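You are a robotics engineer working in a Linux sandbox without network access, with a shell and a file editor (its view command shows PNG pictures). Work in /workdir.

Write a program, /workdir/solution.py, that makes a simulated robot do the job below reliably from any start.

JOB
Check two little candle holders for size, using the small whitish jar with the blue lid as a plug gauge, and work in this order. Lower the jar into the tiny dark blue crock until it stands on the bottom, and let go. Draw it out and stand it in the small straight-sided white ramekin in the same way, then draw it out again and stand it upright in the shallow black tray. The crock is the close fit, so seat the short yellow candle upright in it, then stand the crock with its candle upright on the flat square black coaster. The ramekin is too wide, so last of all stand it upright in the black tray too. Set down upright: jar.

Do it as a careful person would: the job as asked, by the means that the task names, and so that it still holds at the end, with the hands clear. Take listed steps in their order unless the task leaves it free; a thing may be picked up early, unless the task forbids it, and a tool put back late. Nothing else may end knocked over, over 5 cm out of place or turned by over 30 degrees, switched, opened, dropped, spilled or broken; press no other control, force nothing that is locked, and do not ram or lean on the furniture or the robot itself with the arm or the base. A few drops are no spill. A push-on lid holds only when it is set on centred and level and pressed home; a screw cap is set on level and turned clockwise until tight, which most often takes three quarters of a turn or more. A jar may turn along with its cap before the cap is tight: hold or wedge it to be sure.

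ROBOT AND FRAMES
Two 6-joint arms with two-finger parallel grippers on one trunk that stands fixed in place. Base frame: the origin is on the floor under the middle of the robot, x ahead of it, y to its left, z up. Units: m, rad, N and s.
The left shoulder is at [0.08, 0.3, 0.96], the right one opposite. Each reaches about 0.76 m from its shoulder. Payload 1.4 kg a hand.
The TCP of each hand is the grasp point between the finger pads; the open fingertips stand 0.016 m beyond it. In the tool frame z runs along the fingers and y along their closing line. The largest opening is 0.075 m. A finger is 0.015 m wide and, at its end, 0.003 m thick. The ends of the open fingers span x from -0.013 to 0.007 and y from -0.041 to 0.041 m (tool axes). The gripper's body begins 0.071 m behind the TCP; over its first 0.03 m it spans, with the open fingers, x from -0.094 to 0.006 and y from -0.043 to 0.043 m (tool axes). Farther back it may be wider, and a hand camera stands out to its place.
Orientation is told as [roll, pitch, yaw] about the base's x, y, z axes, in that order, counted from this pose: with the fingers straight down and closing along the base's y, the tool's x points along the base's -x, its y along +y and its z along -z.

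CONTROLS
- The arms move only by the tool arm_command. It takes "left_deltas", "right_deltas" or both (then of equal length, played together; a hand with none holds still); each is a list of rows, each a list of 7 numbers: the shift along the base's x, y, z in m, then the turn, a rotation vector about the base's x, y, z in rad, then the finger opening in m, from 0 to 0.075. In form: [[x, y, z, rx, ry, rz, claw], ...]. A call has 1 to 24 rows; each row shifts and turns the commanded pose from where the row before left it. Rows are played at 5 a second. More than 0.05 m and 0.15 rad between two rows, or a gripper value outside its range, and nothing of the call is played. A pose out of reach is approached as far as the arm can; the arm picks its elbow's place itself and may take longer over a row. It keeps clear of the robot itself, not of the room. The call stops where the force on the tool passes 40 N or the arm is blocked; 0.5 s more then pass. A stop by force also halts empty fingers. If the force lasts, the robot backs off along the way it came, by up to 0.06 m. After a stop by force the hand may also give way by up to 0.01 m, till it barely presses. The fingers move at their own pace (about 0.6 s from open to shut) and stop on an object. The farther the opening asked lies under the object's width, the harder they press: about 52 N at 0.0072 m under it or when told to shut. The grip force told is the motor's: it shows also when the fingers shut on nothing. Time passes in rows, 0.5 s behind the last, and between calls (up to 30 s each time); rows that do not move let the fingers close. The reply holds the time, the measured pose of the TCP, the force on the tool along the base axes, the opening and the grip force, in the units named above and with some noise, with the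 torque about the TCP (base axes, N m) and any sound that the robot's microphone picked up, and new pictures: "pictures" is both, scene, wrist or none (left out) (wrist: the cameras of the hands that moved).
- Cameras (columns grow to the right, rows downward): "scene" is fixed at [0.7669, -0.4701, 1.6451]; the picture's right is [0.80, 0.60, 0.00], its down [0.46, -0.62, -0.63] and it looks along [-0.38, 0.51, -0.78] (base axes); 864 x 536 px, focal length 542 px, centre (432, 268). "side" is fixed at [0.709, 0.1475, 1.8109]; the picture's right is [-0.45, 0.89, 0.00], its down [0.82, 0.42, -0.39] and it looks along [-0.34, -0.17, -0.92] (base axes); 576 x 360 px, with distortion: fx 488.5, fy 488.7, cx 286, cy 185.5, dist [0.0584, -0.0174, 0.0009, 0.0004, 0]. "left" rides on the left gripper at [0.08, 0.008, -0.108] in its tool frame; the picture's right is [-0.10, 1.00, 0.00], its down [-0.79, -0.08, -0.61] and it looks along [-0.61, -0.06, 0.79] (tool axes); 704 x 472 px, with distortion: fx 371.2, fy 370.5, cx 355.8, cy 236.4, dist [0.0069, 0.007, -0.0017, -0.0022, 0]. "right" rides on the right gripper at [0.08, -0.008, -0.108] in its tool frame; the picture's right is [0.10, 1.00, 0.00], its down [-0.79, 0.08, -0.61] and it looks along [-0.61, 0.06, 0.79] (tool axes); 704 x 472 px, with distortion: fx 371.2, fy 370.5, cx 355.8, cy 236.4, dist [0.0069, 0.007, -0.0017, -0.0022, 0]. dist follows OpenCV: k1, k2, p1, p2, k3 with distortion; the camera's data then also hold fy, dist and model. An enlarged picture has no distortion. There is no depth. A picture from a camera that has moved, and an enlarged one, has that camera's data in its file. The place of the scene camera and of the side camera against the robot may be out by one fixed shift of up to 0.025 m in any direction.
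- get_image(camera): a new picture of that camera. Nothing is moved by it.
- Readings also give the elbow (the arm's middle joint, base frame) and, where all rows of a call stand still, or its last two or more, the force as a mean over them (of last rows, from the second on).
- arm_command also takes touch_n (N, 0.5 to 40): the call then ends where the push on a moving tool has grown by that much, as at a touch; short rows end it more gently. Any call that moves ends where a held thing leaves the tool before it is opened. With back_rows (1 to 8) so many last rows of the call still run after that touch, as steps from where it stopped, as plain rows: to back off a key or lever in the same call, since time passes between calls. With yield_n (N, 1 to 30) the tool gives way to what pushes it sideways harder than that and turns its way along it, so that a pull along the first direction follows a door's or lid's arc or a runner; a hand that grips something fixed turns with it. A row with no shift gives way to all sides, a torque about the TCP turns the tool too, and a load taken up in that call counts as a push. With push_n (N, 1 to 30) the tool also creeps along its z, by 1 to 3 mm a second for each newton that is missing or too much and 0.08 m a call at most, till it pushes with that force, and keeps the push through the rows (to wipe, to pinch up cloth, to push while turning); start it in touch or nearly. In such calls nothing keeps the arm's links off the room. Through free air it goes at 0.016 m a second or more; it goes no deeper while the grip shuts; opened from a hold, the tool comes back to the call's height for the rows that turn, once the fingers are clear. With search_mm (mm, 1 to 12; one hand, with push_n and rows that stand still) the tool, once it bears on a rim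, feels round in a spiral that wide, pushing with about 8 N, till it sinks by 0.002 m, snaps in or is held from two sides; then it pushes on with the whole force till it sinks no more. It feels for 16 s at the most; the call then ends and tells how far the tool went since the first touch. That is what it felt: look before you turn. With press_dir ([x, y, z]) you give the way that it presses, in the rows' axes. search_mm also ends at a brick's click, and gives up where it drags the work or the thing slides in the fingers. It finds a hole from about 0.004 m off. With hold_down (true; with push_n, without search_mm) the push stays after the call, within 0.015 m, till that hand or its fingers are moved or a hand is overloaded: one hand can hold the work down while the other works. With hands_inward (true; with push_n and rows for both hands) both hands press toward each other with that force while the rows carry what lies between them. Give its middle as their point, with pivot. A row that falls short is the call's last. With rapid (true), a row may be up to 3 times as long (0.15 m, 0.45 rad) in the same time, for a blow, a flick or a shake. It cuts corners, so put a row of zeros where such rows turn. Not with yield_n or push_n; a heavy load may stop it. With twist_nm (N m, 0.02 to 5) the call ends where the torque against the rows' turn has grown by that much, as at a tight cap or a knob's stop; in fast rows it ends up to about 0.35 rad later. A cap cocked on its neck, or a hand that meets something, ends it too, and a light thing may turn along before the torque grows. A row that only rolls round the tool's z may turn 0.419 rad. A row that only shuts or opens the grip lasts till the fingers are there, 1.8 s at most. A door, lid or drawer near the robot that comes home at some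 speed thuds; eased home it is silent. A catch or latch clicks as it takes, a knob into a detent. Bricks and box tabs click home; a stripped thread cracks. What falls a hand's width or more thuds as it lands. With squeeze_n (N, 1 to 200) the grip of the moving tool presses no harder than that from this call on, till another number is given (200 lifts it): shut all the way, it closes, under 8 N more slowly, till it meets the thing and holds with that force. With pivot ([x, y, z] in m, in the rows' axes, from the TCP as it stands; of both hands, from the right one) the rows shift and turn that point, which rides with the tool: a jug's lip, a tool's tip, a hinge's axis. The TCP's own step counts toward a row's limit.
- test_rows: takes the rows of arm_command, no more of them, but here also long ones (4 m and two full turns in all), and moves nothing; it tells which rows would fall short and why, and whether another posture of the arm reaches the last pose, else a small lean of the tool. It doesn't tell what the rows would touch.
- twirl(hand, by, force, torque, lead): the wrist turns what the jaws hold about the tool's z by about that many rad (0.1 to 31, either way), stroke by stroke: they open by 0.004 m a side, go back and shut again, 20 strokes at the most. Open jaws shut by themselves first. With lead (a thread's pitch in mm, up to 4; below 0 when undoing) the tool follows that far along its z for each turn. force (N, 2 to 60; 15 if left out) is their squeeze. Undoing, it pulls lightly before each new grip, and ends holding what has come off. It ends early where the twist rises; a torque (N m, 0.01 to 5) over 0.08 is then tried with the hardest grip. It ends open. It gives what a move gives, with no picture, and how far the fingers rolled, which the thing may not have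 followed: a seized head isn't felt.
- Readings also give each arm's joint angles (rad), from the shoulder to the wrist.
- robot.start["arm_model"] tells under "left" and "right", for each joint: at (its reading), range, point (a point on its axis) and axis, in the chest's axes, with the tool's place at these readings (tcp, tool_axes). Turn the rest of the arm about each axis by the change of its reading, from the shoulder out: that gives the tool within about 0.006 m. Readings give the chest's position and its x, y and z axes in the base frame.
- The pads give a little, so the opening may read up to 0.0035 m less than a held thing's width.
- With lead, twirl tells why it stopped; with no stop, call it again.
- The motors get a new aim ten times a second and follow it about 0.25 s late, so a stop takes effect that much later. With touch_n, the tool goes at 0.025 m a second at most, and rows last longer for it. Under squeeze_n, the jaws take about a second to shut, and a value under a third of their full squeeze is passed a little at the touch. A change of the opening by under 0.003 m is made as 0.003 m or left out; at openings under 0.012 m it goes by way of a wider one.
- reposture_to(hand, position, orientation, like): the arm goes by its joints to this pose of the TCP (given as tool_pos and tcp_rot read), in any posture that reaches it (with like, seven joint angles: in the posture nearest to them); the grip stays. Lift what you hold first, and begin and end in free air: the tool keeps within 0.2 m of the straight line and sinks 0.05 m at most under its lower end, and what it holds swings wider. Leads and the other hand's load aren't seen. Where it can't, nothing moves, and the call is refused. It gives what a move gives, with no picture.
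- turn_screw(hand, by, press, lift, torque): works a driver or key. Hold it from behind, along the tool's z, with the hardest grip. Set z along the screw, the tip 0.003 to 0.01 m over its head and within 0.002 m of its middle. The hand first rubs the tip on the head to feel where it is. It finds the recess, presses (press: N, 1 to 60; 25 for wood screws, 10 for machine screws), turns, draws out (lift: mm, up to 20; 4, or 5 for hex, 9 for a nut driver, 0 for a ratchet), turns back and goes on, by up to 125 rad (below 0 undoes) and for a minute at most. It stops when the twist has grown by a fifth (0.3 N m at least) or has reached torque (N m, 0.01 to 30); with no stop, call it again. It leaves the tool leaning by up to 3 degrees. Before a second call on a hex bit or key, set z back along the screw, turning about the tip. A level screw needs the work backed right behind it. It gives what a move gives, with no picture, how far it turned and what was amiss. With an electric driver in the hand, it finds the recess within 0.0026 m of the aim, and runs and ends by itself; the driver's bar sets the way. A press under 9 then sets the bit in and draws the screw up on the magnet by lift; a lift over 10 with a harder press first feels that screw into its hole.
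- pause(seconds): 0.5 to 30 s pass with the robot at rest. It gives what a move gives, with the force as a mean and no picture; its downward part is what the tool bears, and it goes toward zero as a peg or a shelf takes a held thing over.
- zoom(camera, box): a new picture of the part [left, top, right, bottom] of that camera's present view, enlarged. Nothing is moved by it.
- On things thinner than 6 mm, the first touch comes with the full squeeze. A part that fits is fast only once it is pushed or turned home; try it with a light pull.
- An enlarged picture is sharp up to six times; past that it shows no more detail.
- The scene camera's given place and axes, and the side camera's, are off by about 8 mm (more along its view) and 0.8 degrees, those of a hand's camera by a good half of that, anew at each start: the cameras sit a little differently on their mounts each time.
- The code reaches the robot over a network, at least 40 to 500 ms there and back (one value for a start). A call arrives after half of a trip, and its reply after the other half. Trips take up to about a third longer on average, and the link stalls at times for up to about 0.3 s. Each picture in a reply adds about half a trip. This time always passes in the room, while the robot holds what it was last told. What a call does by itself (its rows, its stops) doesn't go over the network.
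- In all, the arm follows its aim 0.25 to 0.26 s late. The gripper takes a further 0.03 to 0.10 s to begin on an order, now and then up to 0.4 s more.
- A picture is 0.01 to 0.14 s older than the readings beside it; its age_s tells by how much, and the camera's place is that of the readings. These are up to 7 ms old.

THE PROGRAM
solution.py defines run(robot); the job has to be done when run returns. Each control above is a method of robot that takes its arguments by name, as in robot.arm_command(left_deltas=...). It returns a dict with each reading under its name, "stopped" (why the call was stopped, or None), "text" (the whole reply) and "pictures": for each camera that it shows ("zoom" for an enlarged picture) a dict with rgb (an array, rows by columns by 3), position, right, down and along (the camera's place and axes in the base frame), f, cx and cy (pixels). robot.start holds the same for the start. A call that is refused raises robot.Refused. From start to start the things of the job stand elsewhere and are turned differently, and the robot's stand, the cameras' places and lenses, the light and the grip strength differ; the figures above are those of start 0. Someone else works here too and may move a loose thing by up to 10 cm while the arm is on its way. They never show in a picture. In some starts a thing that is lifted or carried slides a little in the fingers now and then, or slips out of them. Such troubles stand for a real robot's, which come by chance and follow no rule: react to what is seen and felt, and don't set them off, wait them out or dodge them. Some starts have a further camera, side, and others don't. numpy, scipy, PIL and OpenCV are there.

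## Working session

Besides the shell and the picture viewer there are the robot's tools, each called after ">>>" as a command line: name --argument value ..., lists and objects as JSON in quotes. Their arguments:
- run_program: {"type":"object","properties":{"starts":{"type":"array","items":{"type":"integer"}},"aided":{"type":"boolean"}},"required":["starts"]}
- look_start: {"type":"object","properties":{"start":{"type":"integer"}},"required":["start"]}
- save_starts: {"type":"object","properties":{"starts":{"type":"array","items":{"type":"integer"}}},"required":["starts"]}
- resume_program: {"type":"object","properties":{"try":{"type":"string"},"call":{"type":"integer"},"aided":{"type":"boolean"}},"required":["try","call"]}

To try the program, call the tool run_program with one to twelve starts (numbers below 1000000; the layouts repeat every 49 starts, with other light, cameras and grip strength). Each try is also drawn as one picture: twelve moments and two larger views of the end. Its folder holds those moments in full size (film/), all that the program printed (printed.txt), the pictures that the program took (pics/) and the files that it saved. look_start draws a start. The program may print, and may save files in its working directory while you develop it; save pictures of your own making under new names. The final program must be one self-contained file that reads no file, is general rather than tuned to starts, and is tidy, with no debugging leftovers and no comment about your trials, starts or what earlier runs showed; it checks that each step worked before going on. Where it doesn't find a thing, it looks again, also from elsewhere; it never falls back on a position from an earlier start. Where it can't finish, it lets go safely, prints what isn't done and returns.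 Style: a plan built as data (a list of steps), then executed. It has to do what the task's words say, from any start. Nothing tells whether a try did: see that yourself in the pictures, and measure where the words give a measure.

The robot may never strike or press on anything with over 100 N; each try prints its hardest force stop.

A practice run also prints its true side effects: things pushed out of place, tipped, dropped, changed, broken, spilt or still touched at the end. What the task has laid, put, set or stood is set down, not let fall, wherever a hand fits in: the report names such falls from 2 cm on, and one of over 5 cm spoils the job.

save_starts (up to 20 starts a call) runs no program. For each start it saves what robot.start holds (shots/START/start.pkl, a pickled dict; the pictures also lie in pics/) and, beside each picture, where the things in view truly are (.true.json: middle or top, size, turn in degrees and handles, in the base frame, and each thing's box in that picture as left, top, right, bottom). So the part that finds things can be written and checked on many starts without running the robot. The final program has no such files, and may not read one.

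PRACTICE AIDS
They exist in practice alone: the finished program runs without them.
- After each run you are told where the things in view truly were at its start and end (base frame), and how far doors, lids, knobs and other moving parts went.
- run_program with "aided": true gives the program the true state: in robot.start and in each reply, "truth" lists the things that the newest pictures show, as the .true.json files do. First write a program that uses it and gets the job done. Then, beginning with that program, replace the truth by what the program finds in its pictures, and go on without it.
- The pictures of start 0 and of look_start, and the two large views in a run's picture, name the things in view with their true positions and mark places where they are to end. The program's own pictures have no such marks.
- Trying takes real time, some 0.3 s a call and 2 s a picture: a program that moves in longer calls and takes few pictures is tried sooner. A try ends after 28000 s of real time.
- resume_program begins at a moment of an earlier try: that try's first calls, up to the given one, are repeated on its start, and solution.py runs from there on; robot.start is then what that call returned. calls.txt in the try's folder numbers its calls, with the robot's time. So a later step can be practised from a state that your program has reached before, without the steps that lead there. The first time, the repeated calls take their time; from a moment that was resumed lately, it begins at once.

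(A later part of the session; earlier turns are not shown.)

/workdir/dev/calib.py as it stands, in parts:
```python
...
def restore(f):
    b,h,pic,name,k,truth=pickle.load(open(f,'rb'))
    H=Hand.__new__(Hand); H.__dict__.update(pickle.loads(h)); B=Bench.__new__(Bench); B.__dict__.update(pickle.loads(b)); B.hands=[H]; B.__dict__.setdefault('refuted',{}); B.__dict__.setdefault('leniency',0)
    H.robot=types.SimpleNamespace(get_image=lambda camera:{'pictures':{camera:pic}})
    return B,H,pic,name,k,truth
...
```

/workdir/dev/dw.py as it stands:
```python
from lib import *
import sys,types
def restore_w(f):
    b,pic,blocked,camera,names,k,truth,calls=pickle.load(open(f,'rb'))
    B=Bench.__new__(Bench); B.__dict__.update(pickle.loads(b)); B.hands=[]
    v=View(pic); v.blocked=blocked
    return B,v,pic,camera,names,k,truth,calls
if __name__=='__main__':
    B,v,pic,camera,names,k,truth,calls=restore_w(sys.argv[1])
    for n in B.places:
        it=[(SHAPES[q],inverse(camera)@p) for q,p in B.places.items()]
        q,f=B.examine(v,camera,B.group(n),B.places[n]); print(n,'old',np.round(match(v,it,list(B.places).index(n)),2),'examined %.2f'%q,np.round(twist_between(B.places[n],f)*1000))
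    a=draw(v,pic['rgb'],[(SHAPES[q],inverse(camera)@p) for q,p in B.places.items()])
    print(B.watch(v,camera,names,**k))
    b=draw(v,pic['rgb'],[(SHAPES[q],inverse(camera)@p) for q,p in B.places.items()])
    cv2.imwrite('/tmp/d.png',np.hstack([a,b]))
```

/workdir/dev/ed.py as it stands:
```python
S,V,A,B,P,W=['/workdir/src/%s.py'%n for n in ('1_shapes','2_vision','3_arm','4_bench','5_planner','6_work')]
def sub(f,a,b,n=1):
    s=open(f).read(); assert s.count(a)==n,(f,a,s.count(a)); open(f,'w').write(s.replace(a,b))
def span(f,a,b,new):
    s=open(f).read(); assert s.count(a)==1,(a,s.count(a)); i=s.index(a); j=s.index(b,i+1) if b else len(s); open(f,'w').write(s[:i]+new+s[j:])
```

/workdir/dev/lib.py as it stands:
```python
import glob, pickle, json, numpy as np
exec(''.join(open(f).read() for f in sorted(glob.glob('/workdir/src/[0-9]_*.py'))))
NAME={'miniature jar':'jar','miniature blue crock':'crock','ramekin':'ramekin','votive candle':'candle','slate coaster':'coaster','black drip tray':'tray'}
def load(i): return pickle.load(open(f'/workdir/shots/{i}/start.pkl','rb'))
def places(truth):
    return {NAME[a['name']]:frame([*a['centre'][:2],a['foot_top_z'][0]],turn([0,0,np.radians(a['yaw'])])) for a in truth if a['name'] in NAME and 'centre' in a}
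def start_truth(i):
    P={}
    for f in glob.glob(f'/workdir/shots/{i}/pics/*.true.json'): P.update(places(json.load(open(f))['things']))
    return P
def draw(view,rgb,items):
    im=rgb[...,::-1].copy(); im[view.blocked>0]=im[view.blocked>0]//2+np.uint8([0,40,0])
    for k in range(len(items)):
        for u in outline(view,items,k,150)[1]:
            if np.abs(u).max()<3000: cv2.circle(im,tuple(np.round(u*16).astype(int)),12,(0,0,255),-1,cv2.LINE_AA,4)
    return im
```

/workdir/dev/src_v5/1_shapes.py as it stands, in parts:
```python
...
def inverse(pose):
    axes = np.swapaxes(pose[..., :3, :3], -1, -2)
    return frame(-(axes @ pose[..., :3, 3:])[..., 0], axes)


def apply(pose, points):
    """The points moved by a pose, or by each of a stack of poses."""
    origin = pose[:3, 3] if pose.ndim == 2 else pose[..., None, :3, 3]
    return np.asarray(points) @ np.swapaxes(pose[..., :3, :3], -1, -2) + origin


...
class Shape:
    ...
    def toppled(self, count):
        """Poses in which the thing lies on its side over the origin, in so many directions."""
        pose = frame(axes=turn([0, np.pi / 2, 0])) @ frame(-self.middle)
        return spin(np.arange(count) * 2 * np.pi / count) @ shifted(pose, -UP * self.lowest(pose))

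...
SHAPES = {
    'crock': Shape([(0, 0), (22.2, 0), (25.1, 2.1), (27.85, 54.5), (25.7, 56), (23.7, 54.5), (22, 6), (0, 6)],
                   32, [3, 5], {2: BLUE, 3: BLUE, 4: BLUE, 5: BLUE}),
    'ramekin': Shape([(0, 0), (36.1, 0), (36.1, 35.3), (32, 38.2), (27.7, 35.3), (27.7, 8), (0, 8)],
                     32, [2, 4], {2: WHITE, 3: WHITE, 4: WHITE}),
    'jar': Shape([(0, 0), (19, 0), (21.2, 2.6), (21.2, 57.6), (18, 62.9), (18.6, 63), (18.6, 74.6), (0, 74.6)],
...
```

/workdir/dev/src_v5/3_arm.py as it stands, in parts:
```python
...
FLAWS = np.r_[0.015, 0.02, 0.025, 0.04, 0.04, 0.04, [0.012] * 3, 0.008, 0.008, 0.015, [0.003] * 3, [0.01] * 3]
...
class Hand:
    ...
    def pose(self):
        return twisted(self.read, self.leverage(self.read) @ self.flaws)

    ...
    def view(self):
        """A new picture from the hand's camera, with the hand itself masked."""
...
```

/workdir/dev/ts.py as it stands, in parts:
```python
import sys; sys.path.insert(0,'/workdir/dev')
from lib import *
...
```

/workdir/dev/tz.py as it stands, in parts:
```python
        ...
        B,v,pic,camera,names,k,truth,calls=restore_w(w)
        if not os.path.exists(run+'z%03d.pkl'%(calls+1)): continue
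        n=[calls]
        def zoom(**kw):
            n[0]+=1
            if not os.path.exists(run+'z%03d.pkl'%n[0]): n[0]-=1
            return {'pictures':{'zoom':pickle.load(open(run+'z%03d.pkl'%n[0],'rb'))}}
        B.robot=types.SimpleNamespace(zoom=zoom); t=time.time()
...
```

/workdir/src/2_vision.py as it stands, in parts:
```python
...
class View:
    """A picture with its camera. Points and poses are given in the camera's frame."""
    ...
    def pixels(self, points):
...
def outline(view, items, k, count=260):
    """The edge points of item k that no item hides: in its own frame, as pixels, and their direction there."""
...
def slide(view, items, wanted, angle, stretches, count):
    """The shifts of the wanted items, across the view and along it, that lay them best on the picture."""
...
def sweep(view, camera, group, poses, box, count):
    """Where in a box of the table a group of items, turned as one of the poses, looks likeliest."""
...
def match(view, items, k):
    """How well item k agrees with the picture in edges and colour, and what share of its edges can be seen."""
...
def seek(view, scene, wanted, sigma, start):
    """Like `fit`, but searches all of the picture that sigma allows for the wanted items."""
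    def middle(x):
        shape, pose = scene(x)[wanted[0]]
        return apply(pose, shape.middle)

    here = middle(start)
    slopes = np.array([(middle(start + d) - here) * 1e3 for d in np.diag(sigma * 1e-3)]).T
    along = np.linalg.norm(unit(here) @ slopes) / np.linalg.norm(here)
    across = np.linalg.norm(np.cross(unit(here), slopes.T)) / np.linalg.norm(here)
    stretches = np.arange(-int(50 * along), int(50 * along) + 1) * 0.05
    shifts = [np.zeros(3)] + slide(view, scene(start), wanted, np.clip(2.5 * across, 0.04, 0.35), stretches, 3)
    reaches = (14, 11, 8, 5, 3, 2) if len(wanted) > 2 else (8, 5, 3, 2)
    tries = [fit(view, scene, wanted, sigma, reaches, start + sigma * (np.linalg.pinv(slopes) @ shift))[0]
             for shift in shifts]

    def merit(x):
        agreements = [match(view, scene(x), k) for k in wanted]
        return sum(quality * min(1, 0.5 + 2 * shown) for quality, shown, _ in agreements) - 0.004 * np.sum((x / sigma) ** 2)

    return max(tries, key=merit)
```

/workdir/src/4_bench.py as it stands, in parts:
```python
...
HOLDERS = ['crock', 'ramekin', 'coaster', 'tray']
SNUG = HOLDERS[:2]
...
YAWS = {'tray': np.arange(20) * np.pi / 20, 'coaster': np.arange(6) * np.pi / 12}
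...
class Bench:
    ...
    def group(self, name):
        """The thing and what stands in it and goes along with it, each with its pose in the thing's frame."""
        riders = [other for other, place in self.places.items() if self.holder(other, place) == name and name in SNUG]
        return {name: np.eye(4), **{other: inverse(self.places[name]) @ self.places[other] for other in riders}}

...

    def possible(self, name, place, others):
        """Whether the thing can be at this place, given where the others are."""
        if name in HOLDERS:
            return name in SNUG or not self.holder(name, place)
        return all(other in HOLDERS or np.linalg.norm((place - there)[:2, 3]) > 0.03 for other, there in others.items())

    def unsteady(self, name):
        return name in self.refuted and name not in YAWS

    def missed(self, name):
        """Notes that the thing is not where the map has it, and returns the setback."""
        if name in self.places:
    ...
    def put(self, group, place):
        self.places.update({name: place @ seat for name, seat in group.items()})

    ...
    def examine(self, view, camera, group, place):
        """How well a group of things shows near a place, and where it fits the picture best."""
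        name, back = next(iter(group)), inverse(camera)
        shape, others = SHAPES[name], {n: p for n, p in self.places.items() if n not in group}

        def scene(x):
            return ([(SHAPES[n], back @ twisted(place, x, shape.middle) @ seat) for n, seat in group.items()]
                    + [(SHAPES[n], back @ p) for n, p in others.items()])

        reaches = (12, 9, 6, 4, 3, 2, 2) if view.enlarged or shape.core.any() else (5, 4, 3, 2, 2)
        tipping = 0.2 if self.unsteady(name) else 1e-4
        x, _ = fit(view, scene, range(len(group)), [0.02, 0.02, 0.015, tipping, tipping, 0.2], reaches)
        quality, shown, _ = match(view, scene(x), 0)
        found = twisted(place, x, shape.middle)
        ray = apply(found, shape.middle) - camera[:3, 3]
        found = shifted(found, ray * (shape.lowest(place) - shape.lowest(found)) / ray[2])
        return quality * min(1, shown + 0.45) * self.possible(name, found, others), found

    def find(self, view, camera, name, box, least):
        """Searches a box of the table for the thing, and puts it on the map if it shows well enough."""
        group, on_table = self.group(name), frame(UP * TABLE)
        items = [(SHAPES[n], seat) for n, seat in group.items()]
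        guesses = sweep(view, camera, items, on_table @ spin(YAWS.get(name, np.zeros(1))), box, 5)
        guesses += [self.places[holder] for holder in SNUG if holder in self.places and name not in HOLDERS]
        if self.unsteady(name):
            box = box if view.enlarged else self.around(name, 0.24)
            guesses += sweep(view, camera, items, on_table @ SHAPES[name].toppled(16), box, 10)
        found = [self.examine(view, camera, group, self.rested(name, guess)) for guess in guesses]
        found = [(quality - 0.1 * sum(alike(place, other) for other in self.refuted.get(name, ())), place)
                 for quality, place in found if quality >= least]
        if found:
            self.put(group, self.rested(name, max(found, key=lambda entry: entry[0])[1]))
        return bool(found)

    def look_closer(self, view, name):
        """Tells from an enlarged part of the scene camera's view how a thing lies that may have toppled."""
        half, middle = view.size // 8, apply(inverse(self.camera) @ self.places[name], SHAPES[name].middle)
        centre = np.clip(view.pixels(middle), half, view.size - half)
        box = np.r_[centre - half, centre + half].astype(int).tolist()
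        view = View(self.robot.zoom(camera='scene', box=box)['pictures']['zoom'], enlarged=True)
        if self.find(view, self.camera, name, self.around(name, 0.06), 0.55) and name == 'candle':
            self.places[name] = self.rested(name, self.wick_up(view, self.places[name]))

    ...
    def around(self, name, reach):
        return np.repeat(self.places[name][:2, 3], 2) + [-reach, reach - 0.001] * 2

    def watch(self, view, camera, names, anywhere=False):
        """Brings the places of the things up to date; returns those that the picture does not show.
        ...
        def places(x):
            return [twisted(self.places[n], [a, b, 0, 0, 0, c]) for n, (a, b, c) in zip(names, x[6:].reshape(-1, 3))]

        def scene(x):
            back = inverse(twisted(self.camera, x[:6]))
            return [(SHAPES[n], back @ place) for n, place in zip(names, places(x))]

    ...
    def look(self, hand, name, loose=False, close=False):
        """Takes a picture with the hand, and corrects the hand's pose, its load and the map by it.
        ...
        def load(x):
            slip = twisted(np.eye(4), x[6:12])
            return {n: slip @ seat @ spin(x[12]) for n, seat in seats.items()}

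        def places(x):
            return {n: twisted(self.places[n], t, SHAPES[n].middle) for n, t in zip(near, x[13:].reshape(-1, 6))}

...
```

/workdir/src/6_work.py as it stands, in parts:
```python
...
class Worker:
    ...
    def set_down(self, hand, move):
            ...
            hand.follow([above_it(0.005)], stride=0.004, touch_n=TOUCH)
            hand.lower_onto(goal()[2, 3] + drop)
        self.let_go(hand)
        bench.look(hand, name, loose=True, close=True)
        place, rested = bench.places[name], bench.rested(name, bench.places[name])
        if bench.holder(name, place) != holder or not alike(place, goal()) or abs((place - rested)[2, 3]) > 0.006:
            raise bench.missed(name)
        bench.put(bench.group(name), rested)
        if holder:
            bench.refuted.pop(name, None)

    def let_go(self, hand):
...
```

```bash
cd /workdir/dev && cat > /tmp/a.py <<'E'
import sys; sys.path.insert(0,'/workdir/dev')
from calib import *
from dw import restore_w
B,H,pic,n,k,truth=restore('/workdir/runs/022_start24/looks/018.pkl'); B.look(H,None)
a=draw(H.last_view,pic['rgb'],[(SHAPES[q],inverse(H.pose@H.mount)@p) for q,p in B.places.items()])[::-1,::-1]
ims=[cv2.resize(a,(800,536))]
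for run,w,name in (('025_start23','w005','jar'),('025_start19','w027','crock'),('025_start26','w024','candle')):
    run='/workdir/runs/%s/looks/'%run
    B,v,pic,camera,names,k,truth,calls=restore_w(run+w+'.pkl'); z=pickle.load(open(run+'z%03d.pkl'%(calls+1),'rb'))
    B.robot=types.SimpleNamespace(zoom=lambda **k:{'pictures':{'zoom':z}})
    B.watch(v,B.camera,[name],**k); zv=View(z,True)
    q,f=B.examine(zv,B.camera,B.group(name),B.places[name]); B.put(B.group(name),f)
    it=[(SHAPES[q],inverse(B.camera)@p) for q,p in B.places.items()]
    print(name,q,match(zv,it,list(B.places).index(name)),z['rgb'].shape,z['f'],zv.bright)
    ims.append(cv2.resize(draw(zv,z['rgb'],it),(800,536)))
cv2.imwrite('/tmp/d.png',np.vstack([np.hstack(ims[:2]),np.hstack(ims[2:])]))
E
OMP_NUM_THREADS=1 python /tmp/a.py; grep -v '^  c' /workdir/runs/022_start24/dbg.txt | grep -A2 '^L18'  | cut -c1-200
```

```text
jar 0.9025002970586166 Match(quality=np.float64(0.8532088694467915), shown=np.float64(1.0), edges=np.float64(0.8532088694467915)) (536, 864, 3) 1979.3 81.658936
crock 0.4188675590640148 Match(quality=np.float64(0.3366812877910011), shown=np.float64(1.0), edges=np.float64(0.3366812877910011)) (536, 864, 3) 2945.3 88.220215
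candle 0.5383467319941687 Match(quality=np.float64(0.5231239302422553), shown=np.float64(0.5625), edges=np.float64(0.5231239302422553)) (536, 864, 3) 2945.3 87.27417
L18 c106 l jar: ram 0.96/0.8 cro 0.89/0.2 can 0.80/0.8 tra 0.97/0.3 coa 0.98/0.8 jar 0.91/0.8 | jump[-0.8 -2.8 -4.3][2.8 1.5 -3.4] 0.9s 
MOVE left jar > tray [-45 -12 0] tilt 40 effort 0.2 
W9 c110 unseen ['candle'] moved [] maperr ram[-1 -9] cro[-3 -9] can[-4 -9] tra[-0 -8] coa[-3 -11] jar[-1 -9]
```

View /tmp/d.png

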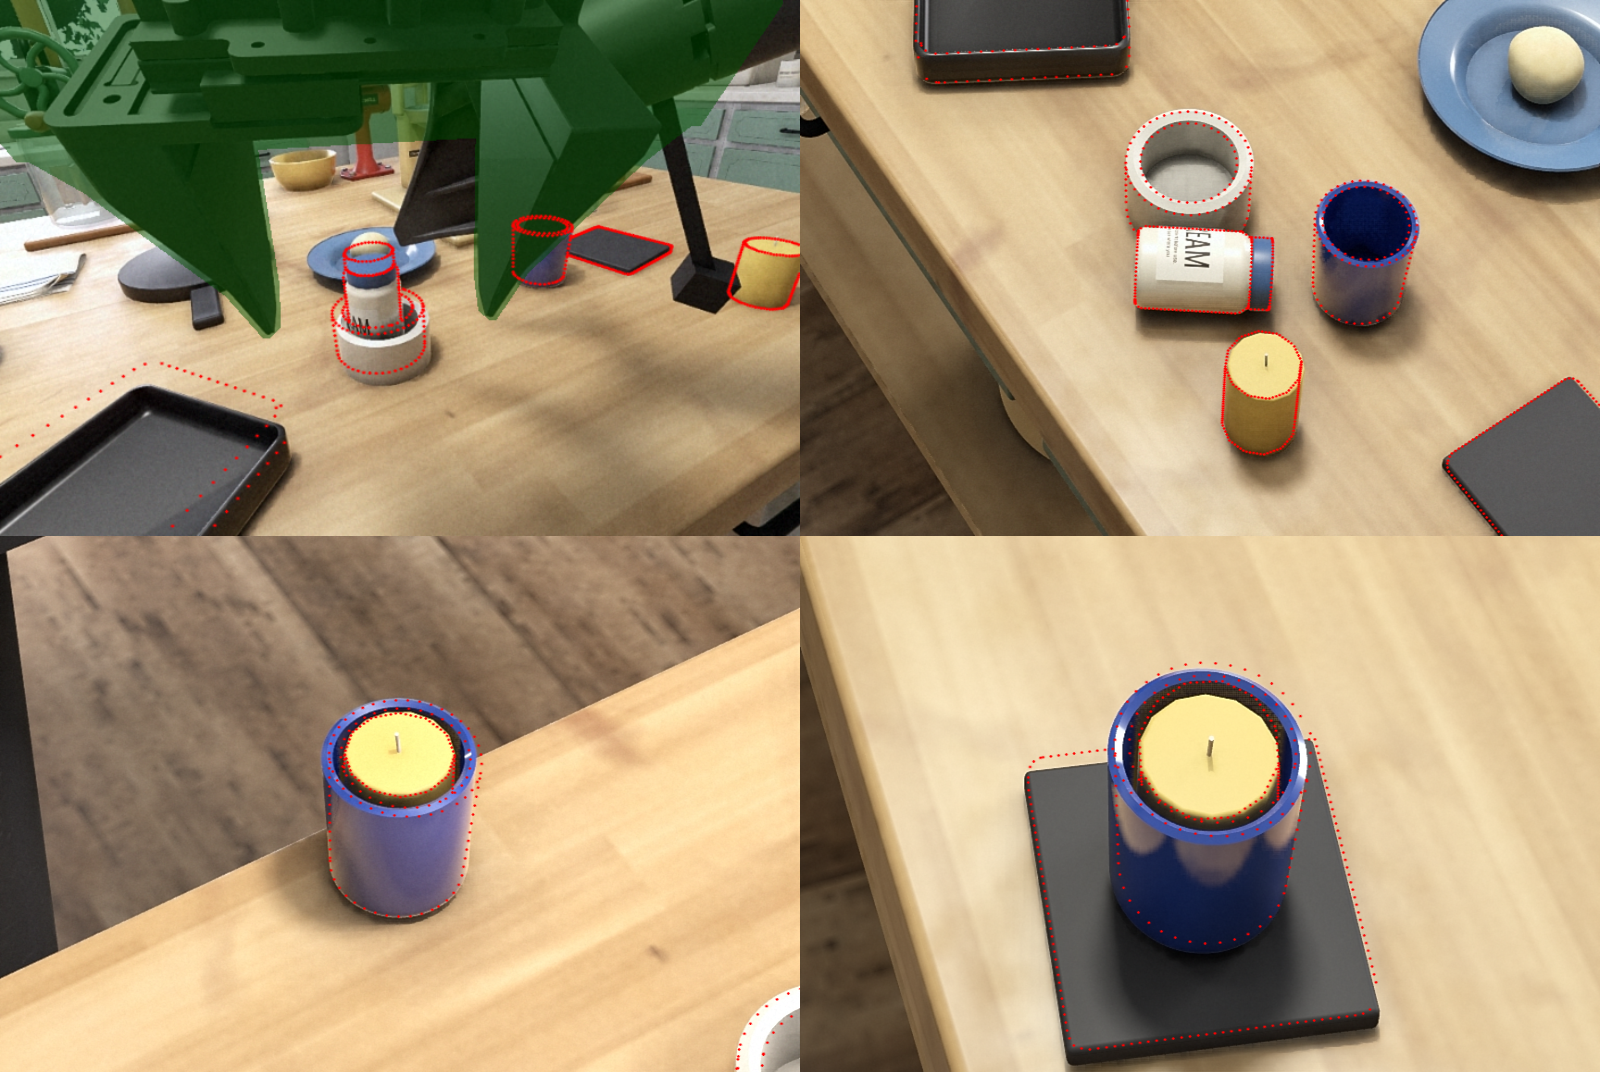

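```bash
cd /workdir/dev && cat > /tmp/e.py <<'E'
import sys; sys.path.insert(0,'/workdir/dev')
from ed import *
sub(V,'''    shifts = [np.zeros(3)] + slide(view, scene(start), wanted, np.clip(2.5 * across, 0.04, 0.35), stretches, 3)
    reaches = (14, 11, 8, 5, 3, 2) if len(wanted) > 2 else (8, 5, 3, 2)
''','''    count, reaches = (COUNT, REACHES) if len(wanted) > 2 else (3, (8, 5, 3, 2))
    shifts = [np.zeros(3)] + slide(view, scene(start), wanted, np.clip(2.5 * across, 0.04, 0.35), stretches, count)
''')
E
python /tmp/e.py; cat > fl2.py <<'E'
# first looks from perturbed readings
from calib import *
import time,lib
F=[f for f in sorted(glob.glob('/workdir/runs/0*/looks/[0-9]*.pkl')) if f>'/workdir/runs/016' and not pickle.loads(pickle.load(open(f,'rb'))[1])['looks']][::2]
for cfg in eval(sys.argv[1]):
    lib.COUNT,lib.REACHES=cfg; rng=np.random.default_rng(0); out=[]; t=time.time()
    for f in F:
        for r in range(2):
            B,H,pic,n,k,truth=restore(f); H.last_view=None
            H.flaws=rng.normal(size=18)*FLAWS*0.6
            try: B.look(H,None)
            except Setback as e: out.append(0); continue
            it=[(SHAPES[q],inverse(H.pose@H.mount)@p) for q,p in B.places.items()]
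            m=np.array([match(H.last_view,it,j) for j in range(len(it))]); out.append((m[:,2]*m[:,1]).sum()/m[:,1].sum())
    out=np.array(out); print(cfg,'%.0fs'%(time.time()-t),len(out),'bad',(out<0.72).sum(),np.round(np.sort(out)[:8],2),flush=True)
E
(OMP_NUM_THREADS=1 python fl2.py "[(3,(14,11,8,5,3,2)),(3,(24,18,14,11,8,5,3,2))]" > /tmp/o0 2>&1 & OMP_NUM_THREADS=1 python fl2.py "[(6,(20,16,12,8,5,3,2))]" > /tmp/o1 2>&1; wait); cat /tmp/o0 /tmp/o1 | cut -c1-240
```

```text
(3, (14, 11, 8, 5, 3, 2)) 84s 56 bad 6 [0.38 0.55 0.56 0.59 0.61 0.63 0.77 0.78]
(3, (24, 18, 14, 11, 8, 5, 3, 2)) 98s 56 bad 3 [0.55 0.61 0.63 0.77 0.77 0.78 0.8  0.81]
(6, (20, 16, 12, 8, 5, 3, 2)) 134s 56 bad 3 [0.55 0.61 0.63 0.75 0.77 0.78 0.81 0.81]
```

```bash
cd /workdir/dev && cat > /tmp/e.py <<'E'
import sys; sys.path.insert(0,'/workdir/dev')
from ed import *
sub(V,'''    count, reaches = (COUNT, REACHES) if len(wanted) > 2 else (3, (8, 5, 3, 2))
    shifts = [np.zeros(3)] + slide(view, scene(start), wanted, np.clip(2.5 * across, 0.04, 0.35), stretches, count)
''','''    shifts = [np.zeros(3)] + slide(view, scene(start), wanted, np.clip(2.5 * across, 0.04, 0.35), stretches, 3)
    reaches = (24, 18, 14, 11, 8, 5, 3, 2) if len(wanted) > 2 else (8, 5, 3, 2)
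''')
sub(B,'''            box = box if view.enlarged else self.around(name, 0.24)
            guesses += sweep(view, camera, items, on_table @ SHAPES[name].toppled(16), box, 10)
''','''            box = box if view.enlarged else self.around(name, 0.24)
            guesses += [self.places[name], *sweep(view, camera, items, on_table @ SHAPES[name].toppled(16), box, 10)]
''')
E
python /tmp/e.py; python - <<'E'
s=open('/workdir/dev/tz.py').read()
s=s.replace("return {'pictures':{'zoom':pickle.load(open(run+'z%03d.pkl'%n[0],'rb'))}}","""z=pickle.load(open(run+'z%03d.pkl'%n[0],'rb'))
            if z['f']>1500 and run<'/workdir/runs/026': z['rgb']=cv2.resize(z['rgb'],None,fx=.5,fy=.5,interpolation=cv2.INTER_AREA); z.update({q:z[q]/2 for q in ('f','fy','cx','cy') if q in z})
            return {'pictures':{'zoom':z}}""")
open('/workdir/dev/tz.py','w').write(s)
E
(OMP_NUM_THREADS=1 python tz.py 0 > /tmp/o0 2>&1 & OMP_NUM_THREADS=1 python tz.py 1 > /tmp/o1 2>&1; wait); cat /tmp/o0 /tmp/o1 | cut -c1-240
```

```text
023_start27/w013.pkl [] 1.7s | candle ax[ 0.  1. -0.] true 90 err[-0.  0.] best up 0.32 lie 1.00
023_start27/w016.pkl [] 1.8s | candle ax[0.6 0.8 0. ] true 0 err[4. 5.] best up 0.98 lie 0.98
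023_start27/w018.pkl [] 1.8s | candle ax[0.6 0.8 0.1] true 0 err[4. 4.] best up 0.98 lie 0.99
023_start27/w023.pkl [] 1.6s | candle ax[0. 0. 1.] true 0 err[1. 1.] best up 0.99 lie 0.98
025_start19/w007.pkl [] 1.6s | jar ax[0. 0. 1.] true 0 err[-0.  1.] best up 0.87 lie 0.62
025_start19/w010.pkl [] 1.6s | jar ax[0. 0. 1.] true 0 err[-1.  2.] best up 0.88 lie 0.64
025_start19/w020.pkl [] 2.9s | crock ax[0. 0. 1.] true 0 err[-2.  2.] best up 0.70 lie 0.26 | candle ax[0. 0. 1.] true 0 err[-2.  3.] best up 0.82 lie 0.70
025_start19/w022.pkl [] 3.2s | crock ax[0. 0. 1.] true 0 err[-2.  2.] best up 0.97 lie 0.36 | candle ax[0. 0. 1.] true 0 err[-2.  2.] best up 0.92 lie 0.69
025_start19/w023.pkl [] 1.2s | crock ax[ 0.7  0.7 -0.1] true 0 err[-2. -0.] best up 0.00 lie 0.00 | candle ax[-0.4  0.9  0.1] true 0 err[-16.  15.] best up 0.17 lie 0.65
025_start19/w024.pkl [] 2.4s | crock ax[0. 0. 1.] true 0 err[ 3. -2.] best up 0.84 lie 0.51 | candle ax[0. 0. 1.] true 0 err[-4.  3.] best up 0.75 lie 0.67
025_start19/w027.pkl [] 3.0s | crock ax[0. 0. 1.] true 0 err[-2.  2.] best up 0.48 lie 0.25 | candle ax[0. 0. 1.] true 0 err[-1.  1.] best up 0.93 lie 0.74
025_start19/w033.pkl [] 1.7s | candle ax[0.2 0.1 1. ] true 0 err[-2. -2.] best up 0.38 lie 0.68
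025_start23/w005.pkl [] 1.4s | jar ax[ 0.8 -0.6 -0. ] true 90 err[-0. -0.] best up 0.53 lie 0.98
025_start23/w007.pkl [] 1.4s | jar ax[ 0.8 -0.6 -0. ] true 90 err[-0. -0.] best up 0.53 lie 0.98
025_start23/w009.pkl [] 1.3s | jar ax[ 0.8 -0.6 -0. ] true 90 err[0. 0.] best up 0.51 lie 0.98
025_start23/w011.pkl [] 1.3s | jar ax[ 0.8 -0.6 -0. ] true 90 err[ 0. -0.] best up 0.52 lie 0.98
025_start23/w012.pkl [] 1.4s | jar ax[ 0.8 -0.6 -0. ] true 90 err[ 0. -0.] best up 0.53 lie 0.99
025_start23/w013.pkl [] 1.4s | jar ax[ 0.8 -0.6 -0. ] true 90 err[ 0. -0.] best up 0.53 lie 0.98
025_start23/w015.pkl [] 1.3s | jar ax[ 0.8 -0.6 -0. ] true 90 err[ 0. -0.] best up 0.53 lie 0.98
025_start23/w016.pkl [] 1.4s | jar ax[ 0.8 -0.6 -0. ] true 90 err[ 0. -0.] best up 0.54 lie 0.98
025_start26/w005.pkl [] 1.6s | jar ax[0. 0. 1.] true 0 err[0. 0.] best up 0.93 lie 0.60
025_start26/w019.pkl [] 1.9s | candle ax[0. 0. 1.] true 0 err[-1. -3.] best up 0.97 lie 0.67
025_start26/w024.pkl [] 1.8s | candle ax[0. 0. 1.] true 0 err[-3. -3.] best up 0.80 lie 0.66
024_start28/w015.pkl ['candle'] 2.2s | crock ax[-0.9  0.5  0. ] true 88 err[1. 0.] best up 0.34 lie 0.98
024_start28/w024.pkl ['candle'] 2.9s | crock ax[-0.9  0.5  0. ] true 88 err[1. 0.] best up 0.00 lie 0.99 | candle ax[-0.9  0.5  0. ] true 90 err[2. 1.] best up 0.00 lie 0.00
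024_start28/w035.pkl [] 3.3s | crock ax[0. 0. 1.] true 0 err[ 1. -1.] best up 0.94 lie 0.29 | candle ax[0. 0. 1.] true 0 err[0. 0.] best up 0.95 lie 0.78
024_start28/w040.pkl [] 1.9s | candle ax[ 0.2 -0.1  1. ] true 0 err[-3.  0.] best up 0.86 lie 0.90
```

```bash
cd /workdir/dev && cat > /tmp/e.py <<'E'
import sys; sys.path.insert(0,'/workdir/dev')
from ed import *
sub(B,'''        tipping = 0.2 if self.unsteady(name) else 1e-4
''','''        tipping = 0.2 if self.unsteady(name) and self.holder(name, place) not in SNUG else 1e-4
''')
span(B,'    def possible(self, name, place, others):','    def unsteady(','''    def possible(self, name, place, others):
        """Whether the thing can be at this place, given where the others are."""
        holder = self.holder(name, place)
        if holder in SNUG:
            fits = SHAPES[name].radius < SHAPES[holder].rim - 0.005 and abs(place[:3, 2] @ self.places[holder][:3, 2]) > 0.9
        else:
            fits = not holder or name not in YAWS
        return fits and all(name in HOLDERS or other in HOLDERS or np.linalg.norm((place - there)[:2, 3]) > 0.03
                            for other, there in others.items())

''')
sub(B,'''        half, middle = view.size // 8, apply(inverse(self.camera) @ self.places[name], SHAPES[name].middle)
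''','''        middle = apply(inverse(self.camera) @ self.places[name], SHAPES[name].middle)
        half = view.size / 2 / np.clip(middle[2] / view.focal[0] / 0.0005, 2, 6)
''')
sub(W,'''        if holder:
            bench.refuted.pop(name, None)
''','''        for other in bench.group(name) if holder else ():
            bench.refuted.pop(other, None)
''')
E
python /tmp/e.py; python - <<'E'
s=open('/workdir/dev/tz.py').read()
s=s.replace("""if z['f']>1500 and run<'/workdir/runs/026': z['rgb']=cv2.resize(z['rgb'],None,fx=.5,fy=.5,interpolation=cv2.INTER_AREA); z.update({q:z[q]/2 for q in ('f','fy','cx','cy') if q in z})""",
"""s=min(1,v.focal[0]*v.size[0]/(kw['box'][2]-kw['box'][0])/z['f'])
            if run<'/workdir/runs/026': z['rgb']=cv2.resize(z['rgb'],None,fx=s,fy=s,interpolation=cv2.INTER_AREA); z.update({q:z[q]*s for q in ('f','fy','cx','cy') if q in z}); print('%.2f'%s,end=' ')""")
open('/workdir/dev/tz.py','w').write(s)
E
(OMP_NUM_THREADS=1 python tz.py 0 > /tmp/o0 2>&1 & OMP_NUM_THREADS=1 python tz.py 1 > /tmp/o1 2>&1; wait); cat /tmp/o0 /tmp/o1 | cut -c1-240
```

```text
0.86 023_start27/w013.pkl [] 1.8s | candle ax[ 0.  1. -0.] true 90 err[0. 1.] best up 0.24 lie 1.00
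0.93 023_start27/w016.pkl [] 1.9s | candle ax[0. 0. 1.] true 0 err[1. 1.] best up 0.96 lie 0.84
0.97 023_start27/w018.pkl [] 1.8s | candle ax[0. 0. 1.] true 0 err[2. 1.] best up 0.94 lie 0.82
0.90 023_start27/w023.pkl [] 1.7s | candle ax[0. 0. 1.] true 0 err[1. 1.] best up 0.94 lie 0.83
0.65 025_start19/w007.pkl [] 1.7s | jar ax[0. 0. 1.] true 0 err[-0.  1.] best up 0.83 lie 0.58
0.66 025_start19/w010.pkl [] 1.7s | jar ax[0. 0. 1.] true 0 err[-1.  2.] best up 0.81 lie 0.59
0.71 0.71 025_start19/w020.pkl [] 3.2s | crock ax[0. 0. 1.] true 0 err[-2.  2.] best up 0.61 lie 0.21 | candle ax[0. 0. 1.] true 0 err[-2.  3.] best up 0.51 lie 0.50
0.71 0.71 025_start19/w022.pkl [] 3.3s | crock ax[0. 0. 1.] true 0 err[-1.  1.] best up 0.97 lie 0.35 | candle ax[0. 0. 1.] true 0 err[-2.  2.] best up 0.53 lie 0.34
0.72 025_start19/w023.pkl [] 1.3s | crock ax[ 0.7  0.7 -0.1] true 0 err[-2. -0.] best up 0.00 lie 0.00 | candle ax[0.4 0.9 0. ] true 0 err[-25.  18.] best up 0.14 lie 0.48
0.71 0.71 025_start19/w024.pkl [] 2.4s | crock ax[0. 0. 1.] true 0 err[-1.  1.] best up 0.91 lie 0.45 | candle ax[0. 0. 1.] true 0 err[-1.  3.] best up 0.52 lie 0.50
0.69 0.69 025_start19/w027.pkl [] 2.9s | crock ax[0. 0. 1.] true 0 err[-3.  2.] best up 0.43 lie 0.20 | candle ax[0. 0. 1.] true 0 err[-1.  1.] best up 0.60 lie 0.55
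025_start19/w033.pkl ['candle'] 1.2s | candle ax[-0.  0.  1.] true 0 err[0. 0.] best up 0.00 lie 0.00
1.00 025_start23/w005.pkl [] 1.4s | jar ax[ 0.8 -0.6 -0. ] true 90 err[-0.  0.] best up 0.21 lie 0.90
1.00 025_start23/w007.pkl [] 1.4s | jar ax[ 0.8 -0.6 -0. ] true 90 err[-0.  0.] best up 0.18 lie 0.90
1.00 025_start23/w009.pkl [] 1.4s | jar ax[ 0.8 -0.6 -0. ] true 90 err[0. 0.] best up 0.20 lie 0.89
1.00 025_start23/w011.pkl [] 1.4s | jar ax[ 0.8 -0.6 -0. ] true 90 err[0. 0.] best up 0.21 lie 0.90
1.00 025_start23/w012.pkl [] 1.5s | jar ax[ 0.8 -0.6 -0. ] true 90 err[0. 0.] best up 0.22 lie 0.90
1.00 025_start23/w013.pkl [] 1.5s | jar ax[ 0.8 -0.6 -0. ] true 90 err[0. 0.] best up 0.20 lie 0.89
1.00 025_start23/w015.pkl [] 1.4s | jar ax[ 0.8 -0.6 -0. ] true 90 err[ 0. -0.] best up 0.18 lie 0.90
1.00 025_start23/w016.pkl [] 1.5s | jar ax[ 0.8 -0.6 -0. ] true 90 err[ 0. -0.] best up 0.20 lie 0.90
0.62 025_start26/w005.pkl [] 1.7s | jar ax[0. 0. 1.] true 0 err[0. 0.] best up 0.88 lie 0.57
0.57 025_start26/w019.pkl [] 2.0s | candle ax[0. 0. 1.] true 0 err[-2. -3.] best up 0.94 lie 0.48
0.53 025_start26/w024.pkl [] 1.8s | candle ax[0. 0. 1.] true 0 err[-3. -3.] best up 0.74 lie 0.40
0.72 024_start28/w015.pkl ['candle'] 2.4s | crock ax[-0.9  0.5  0. ] true 88 err[1. 0.] best up 0.33 lie 0.97
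0.72 024_start28/w024.pkl ['candle'] 2.9s | crock ax[-0.9  0.5  0. ] true 88 err[1. 0.] best up 0.28 lie 0.97 | candle ax[-0.9  0.5  0. ] true 90 err[2. 0.] best up 0.00 lie 0.00
0.72 0.72 024_start28/w035.pkl [] 3.4s | crock ax[0. 0. 1.] true 0 err[ 1. -0.] best up 0.94 lie 0.27 | candle ax[0. 0. 1.] true 0 err[1. 0.] best up 0.94 lie 0.00
0.66 024_start28/w040.pkl [] 1.9s | candle ax[0. 0. 1.] true 0 err[ 1. -1.] best up 0.93 lie 0.00
```

```bash
cd /workdir/dev && grep -v '^  c' ../runs/025_start19/dbg.txt | tail -16 | cut -c1-250; cat > /tmp/a.py <<'E'
import sys; sys.path.insert(0,'/workdir/dev')
from dw import *
ims=[]
for w in sorted(glob.glob('/workdir/runs/0*/looks/w*.pkl')):
    if w<'/workdir/runs/016': continue
    B,v,pic,camera,names,k,truth,calls=restore_w(w); B.__dict__.setdefault('leniency',0)
    if not k.get('anywhere') or 'candle' not in B.places or 'crock' not in B.places or B.holder('candle',B.places['candle'])!='crock' or v.size[0]<800: continue
    B.refuted={}
    q,f=B.examine(v,camera,B.group('candle'),B.places['candle']); q2,f2=B.examine(v,camera,B.group('crock'),B.places['crock'])
    print(w[14:],'%.2f %.2f'%(q,q2))
    if q<0.8:
        B.places['candle']=f; it=[(SHAPES[n],inverse(camera)@B.places[n]) for n in ('candle','crock')]
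        c=v.pixels(apply(it[0][1],[0,0,.03])).astype(int); im=cv2.resize(pic['rgb'][max(c[1]-40,0):c[1]+40,c[0]-40:c[0]+40,::-1],(400,400),interpolation=cv2.INTER_CUBIC)
        for u in outline(v,it,0,100)[1]: cv2.circle(im,tuple(((u-c+40.5)*5).astype(int)),1,(0,0,255),-1)
        ims.append(im)
cv2.imwrite('/tmp/d.png',np.hstack(ims[:5]))
E
OMP_NUM_THREADS=1 python /tmp/a.py
```

```text
L61 c357 r crock: ram 0.96/1.0 coa 0.93/0.7 cro 0.94/1.0 can 0.75/0.5 | jump[-0.2 1.1 0.9][-0.1 -0.1 0.1] z8.2 lean0.2 0.4s 
MOVE left ramekin > tray [-45 -12 0] tilt 40 effort 0.4 
W30 c360 unseen [] moved [] maperr ram[-17 26] tra[-18 25] coa[-13 25] jar[-14 25] cro[-14 25] can[-15 25] candle axis[-0.04 0.00 1.00] truetilt 0
L62 c361 l ramekin: ram 0.98/1.0 tra 0.95/0.6 jar 0.85/0.8 | jump[-18.5 23.8 1.9][1.6 0.4 1.5] 0.6s 
MOVE left ramekin > tray [-45 -12 0] tilt 45 effort 0.5 
W31 c364 unseen [] moved [] maperr ram[-16 25] tra[-17 24] coa[-13 25] jar[-16 26] cro[-14 25] can[-15 25] candle axis[-0.04 0.00 1.00] truetilt 0
L63 c365 l ramekin: ram 0.97/1.0 tra 0.70/0.1 | jump[-1.4 -0.7 -1.2][0.1 0.2 -0.1] 0.3s 
L64 c371 l ramekin: ram 0.89/1.0 | jump[-0.3 -0.4 -1.0][0.0 0.0 0.1] 0.2s 
L65 c374 l ramekin: ram 0.81/0.8 | jump[0.2 0.3 0.5][-0.0 -0.1 0.0] 0.2s 
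W32 c383 unseen [] moved [] maperr tra[-17 24] coa[-13 25] jar[-16 26] cro[-14 25] can[-15 25] candle axis[-0.04 0.00 1.00] truetilt 0
L66 c384 l tray: ram 0.58/0.7 tra 0.91/0.7 jar 0.88/0.9 | jump[1.8 0.9 1.0][-0.3 -0.2 -0.1] slip[5.4 -0.9 -0.8] lean0.8 rel[-74.7 -49.3 56.0] true[-71 -48 54] 0.6s 
L67 c387 l tray: ram 0.88/0.8 tra 0.92/0.5 jar 0.83/1.0 | jump[-0.1 -0.2 0.3][-0.0 0.0 0.1] slip[-1.6 1.0 3.9] lean2.6 rel[-33.7 -44.6 46.2] true[-34 -44 46] 0.5s 
L68 c392 l tray: ram 0.88/0.8 tra 0.98/0.4 jar 0.84/0.8 | jump[0.4 -0.3 -0.5][0.1 -0.1 0.1] slip[0.0 -0.0 0.0] lean0.1 rel[-8.9 -45.4 21.9] true[-10 -45 22] 0.5s 
L69 c399 l ramekin: tra 0.92/0.7 jar 0.86/0.8 ram 0.84/1.0 | jump[0.5 0.4 0.5][-0.1 -0.1 0.0] z3.2 lean0.3 0.4s 
ZOOM c402 candle [0.19 0.05 0.98] > [0.00 0.00 1.00]
W33 c402 unseen [] moved ['candle[-5 -1]'] maperr tra[-17 25] coa[-13 25] jar[-17 25] cro[-14 25] can[-19 24] ram[-16 25] candle axis[0.00 0.00 1.00] truetilt 0
017_start16/looks/w019.pkl 0.80 0.32
017_start16/looks/w020.pkl 0.81 0.31
017_start16/looks/w021.pkl 0.79 0.32
018_start17/looks/w023.pkl 0.85 0.50
018_start17/looks/w024.pkl 0.84 0.50
018_start17/looks/w025.pkl 0.86 0.50
019_start18/looks/w016.pkl 0.87 0.56
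019_start18/looks/w017.pkl 0.86 0.56
019_start18/looks/w018.pkl 0.87 0.55
019_start18/looks/w028.pkl 0.81 0.65
020_start20/looks/w019.pkl 0.92 0.79
021_start22/looks/w022.pkl 0.81 0.89
022_start24/looks/w025.pkl 0.95 0.74
023_start27/looks/w031.pkl 0.83 0.50
024_start28/looks/w015.pkl 0.00 0.16
024_start28/looks/w016.pkl 0.00 0.97
024_start28/looks/w017.pkl 0.00 0.97
024_start28/looks/w024.pkl 0.00 0.97
024_start28/looks/w025.pkl 0.00 0.95
024_start28/looks/w026.pkl 0.00 0.95
024_start28/looks/w035.pkl 0.79 0.72
024_start28/looks/w040.pkl 0.98 0.80
025_start19/looks/w020.pkl 0.00 0.08
025_start19/looks/w022.pkl 0.68 0.70
025_start19/looks/w023.pkl 0.61 0.68
025_start19/looks/w027.pkl 0.00 0.04
025_start19/looks/w033.pkl 0.69 0.89
025_start21/looks/w017.pkl 0.98 0.87
025_start25/looks/w019.pkl 0.97 0.81
025_start26/looks/w019.pkl 0.49 0.44
025_start26/looks/w024.pkl 0.79 0.72
025_start32/looks/w016.pkl 0.97 0.80
025_start35/looks/w017.pkl 0.84 0.81
```

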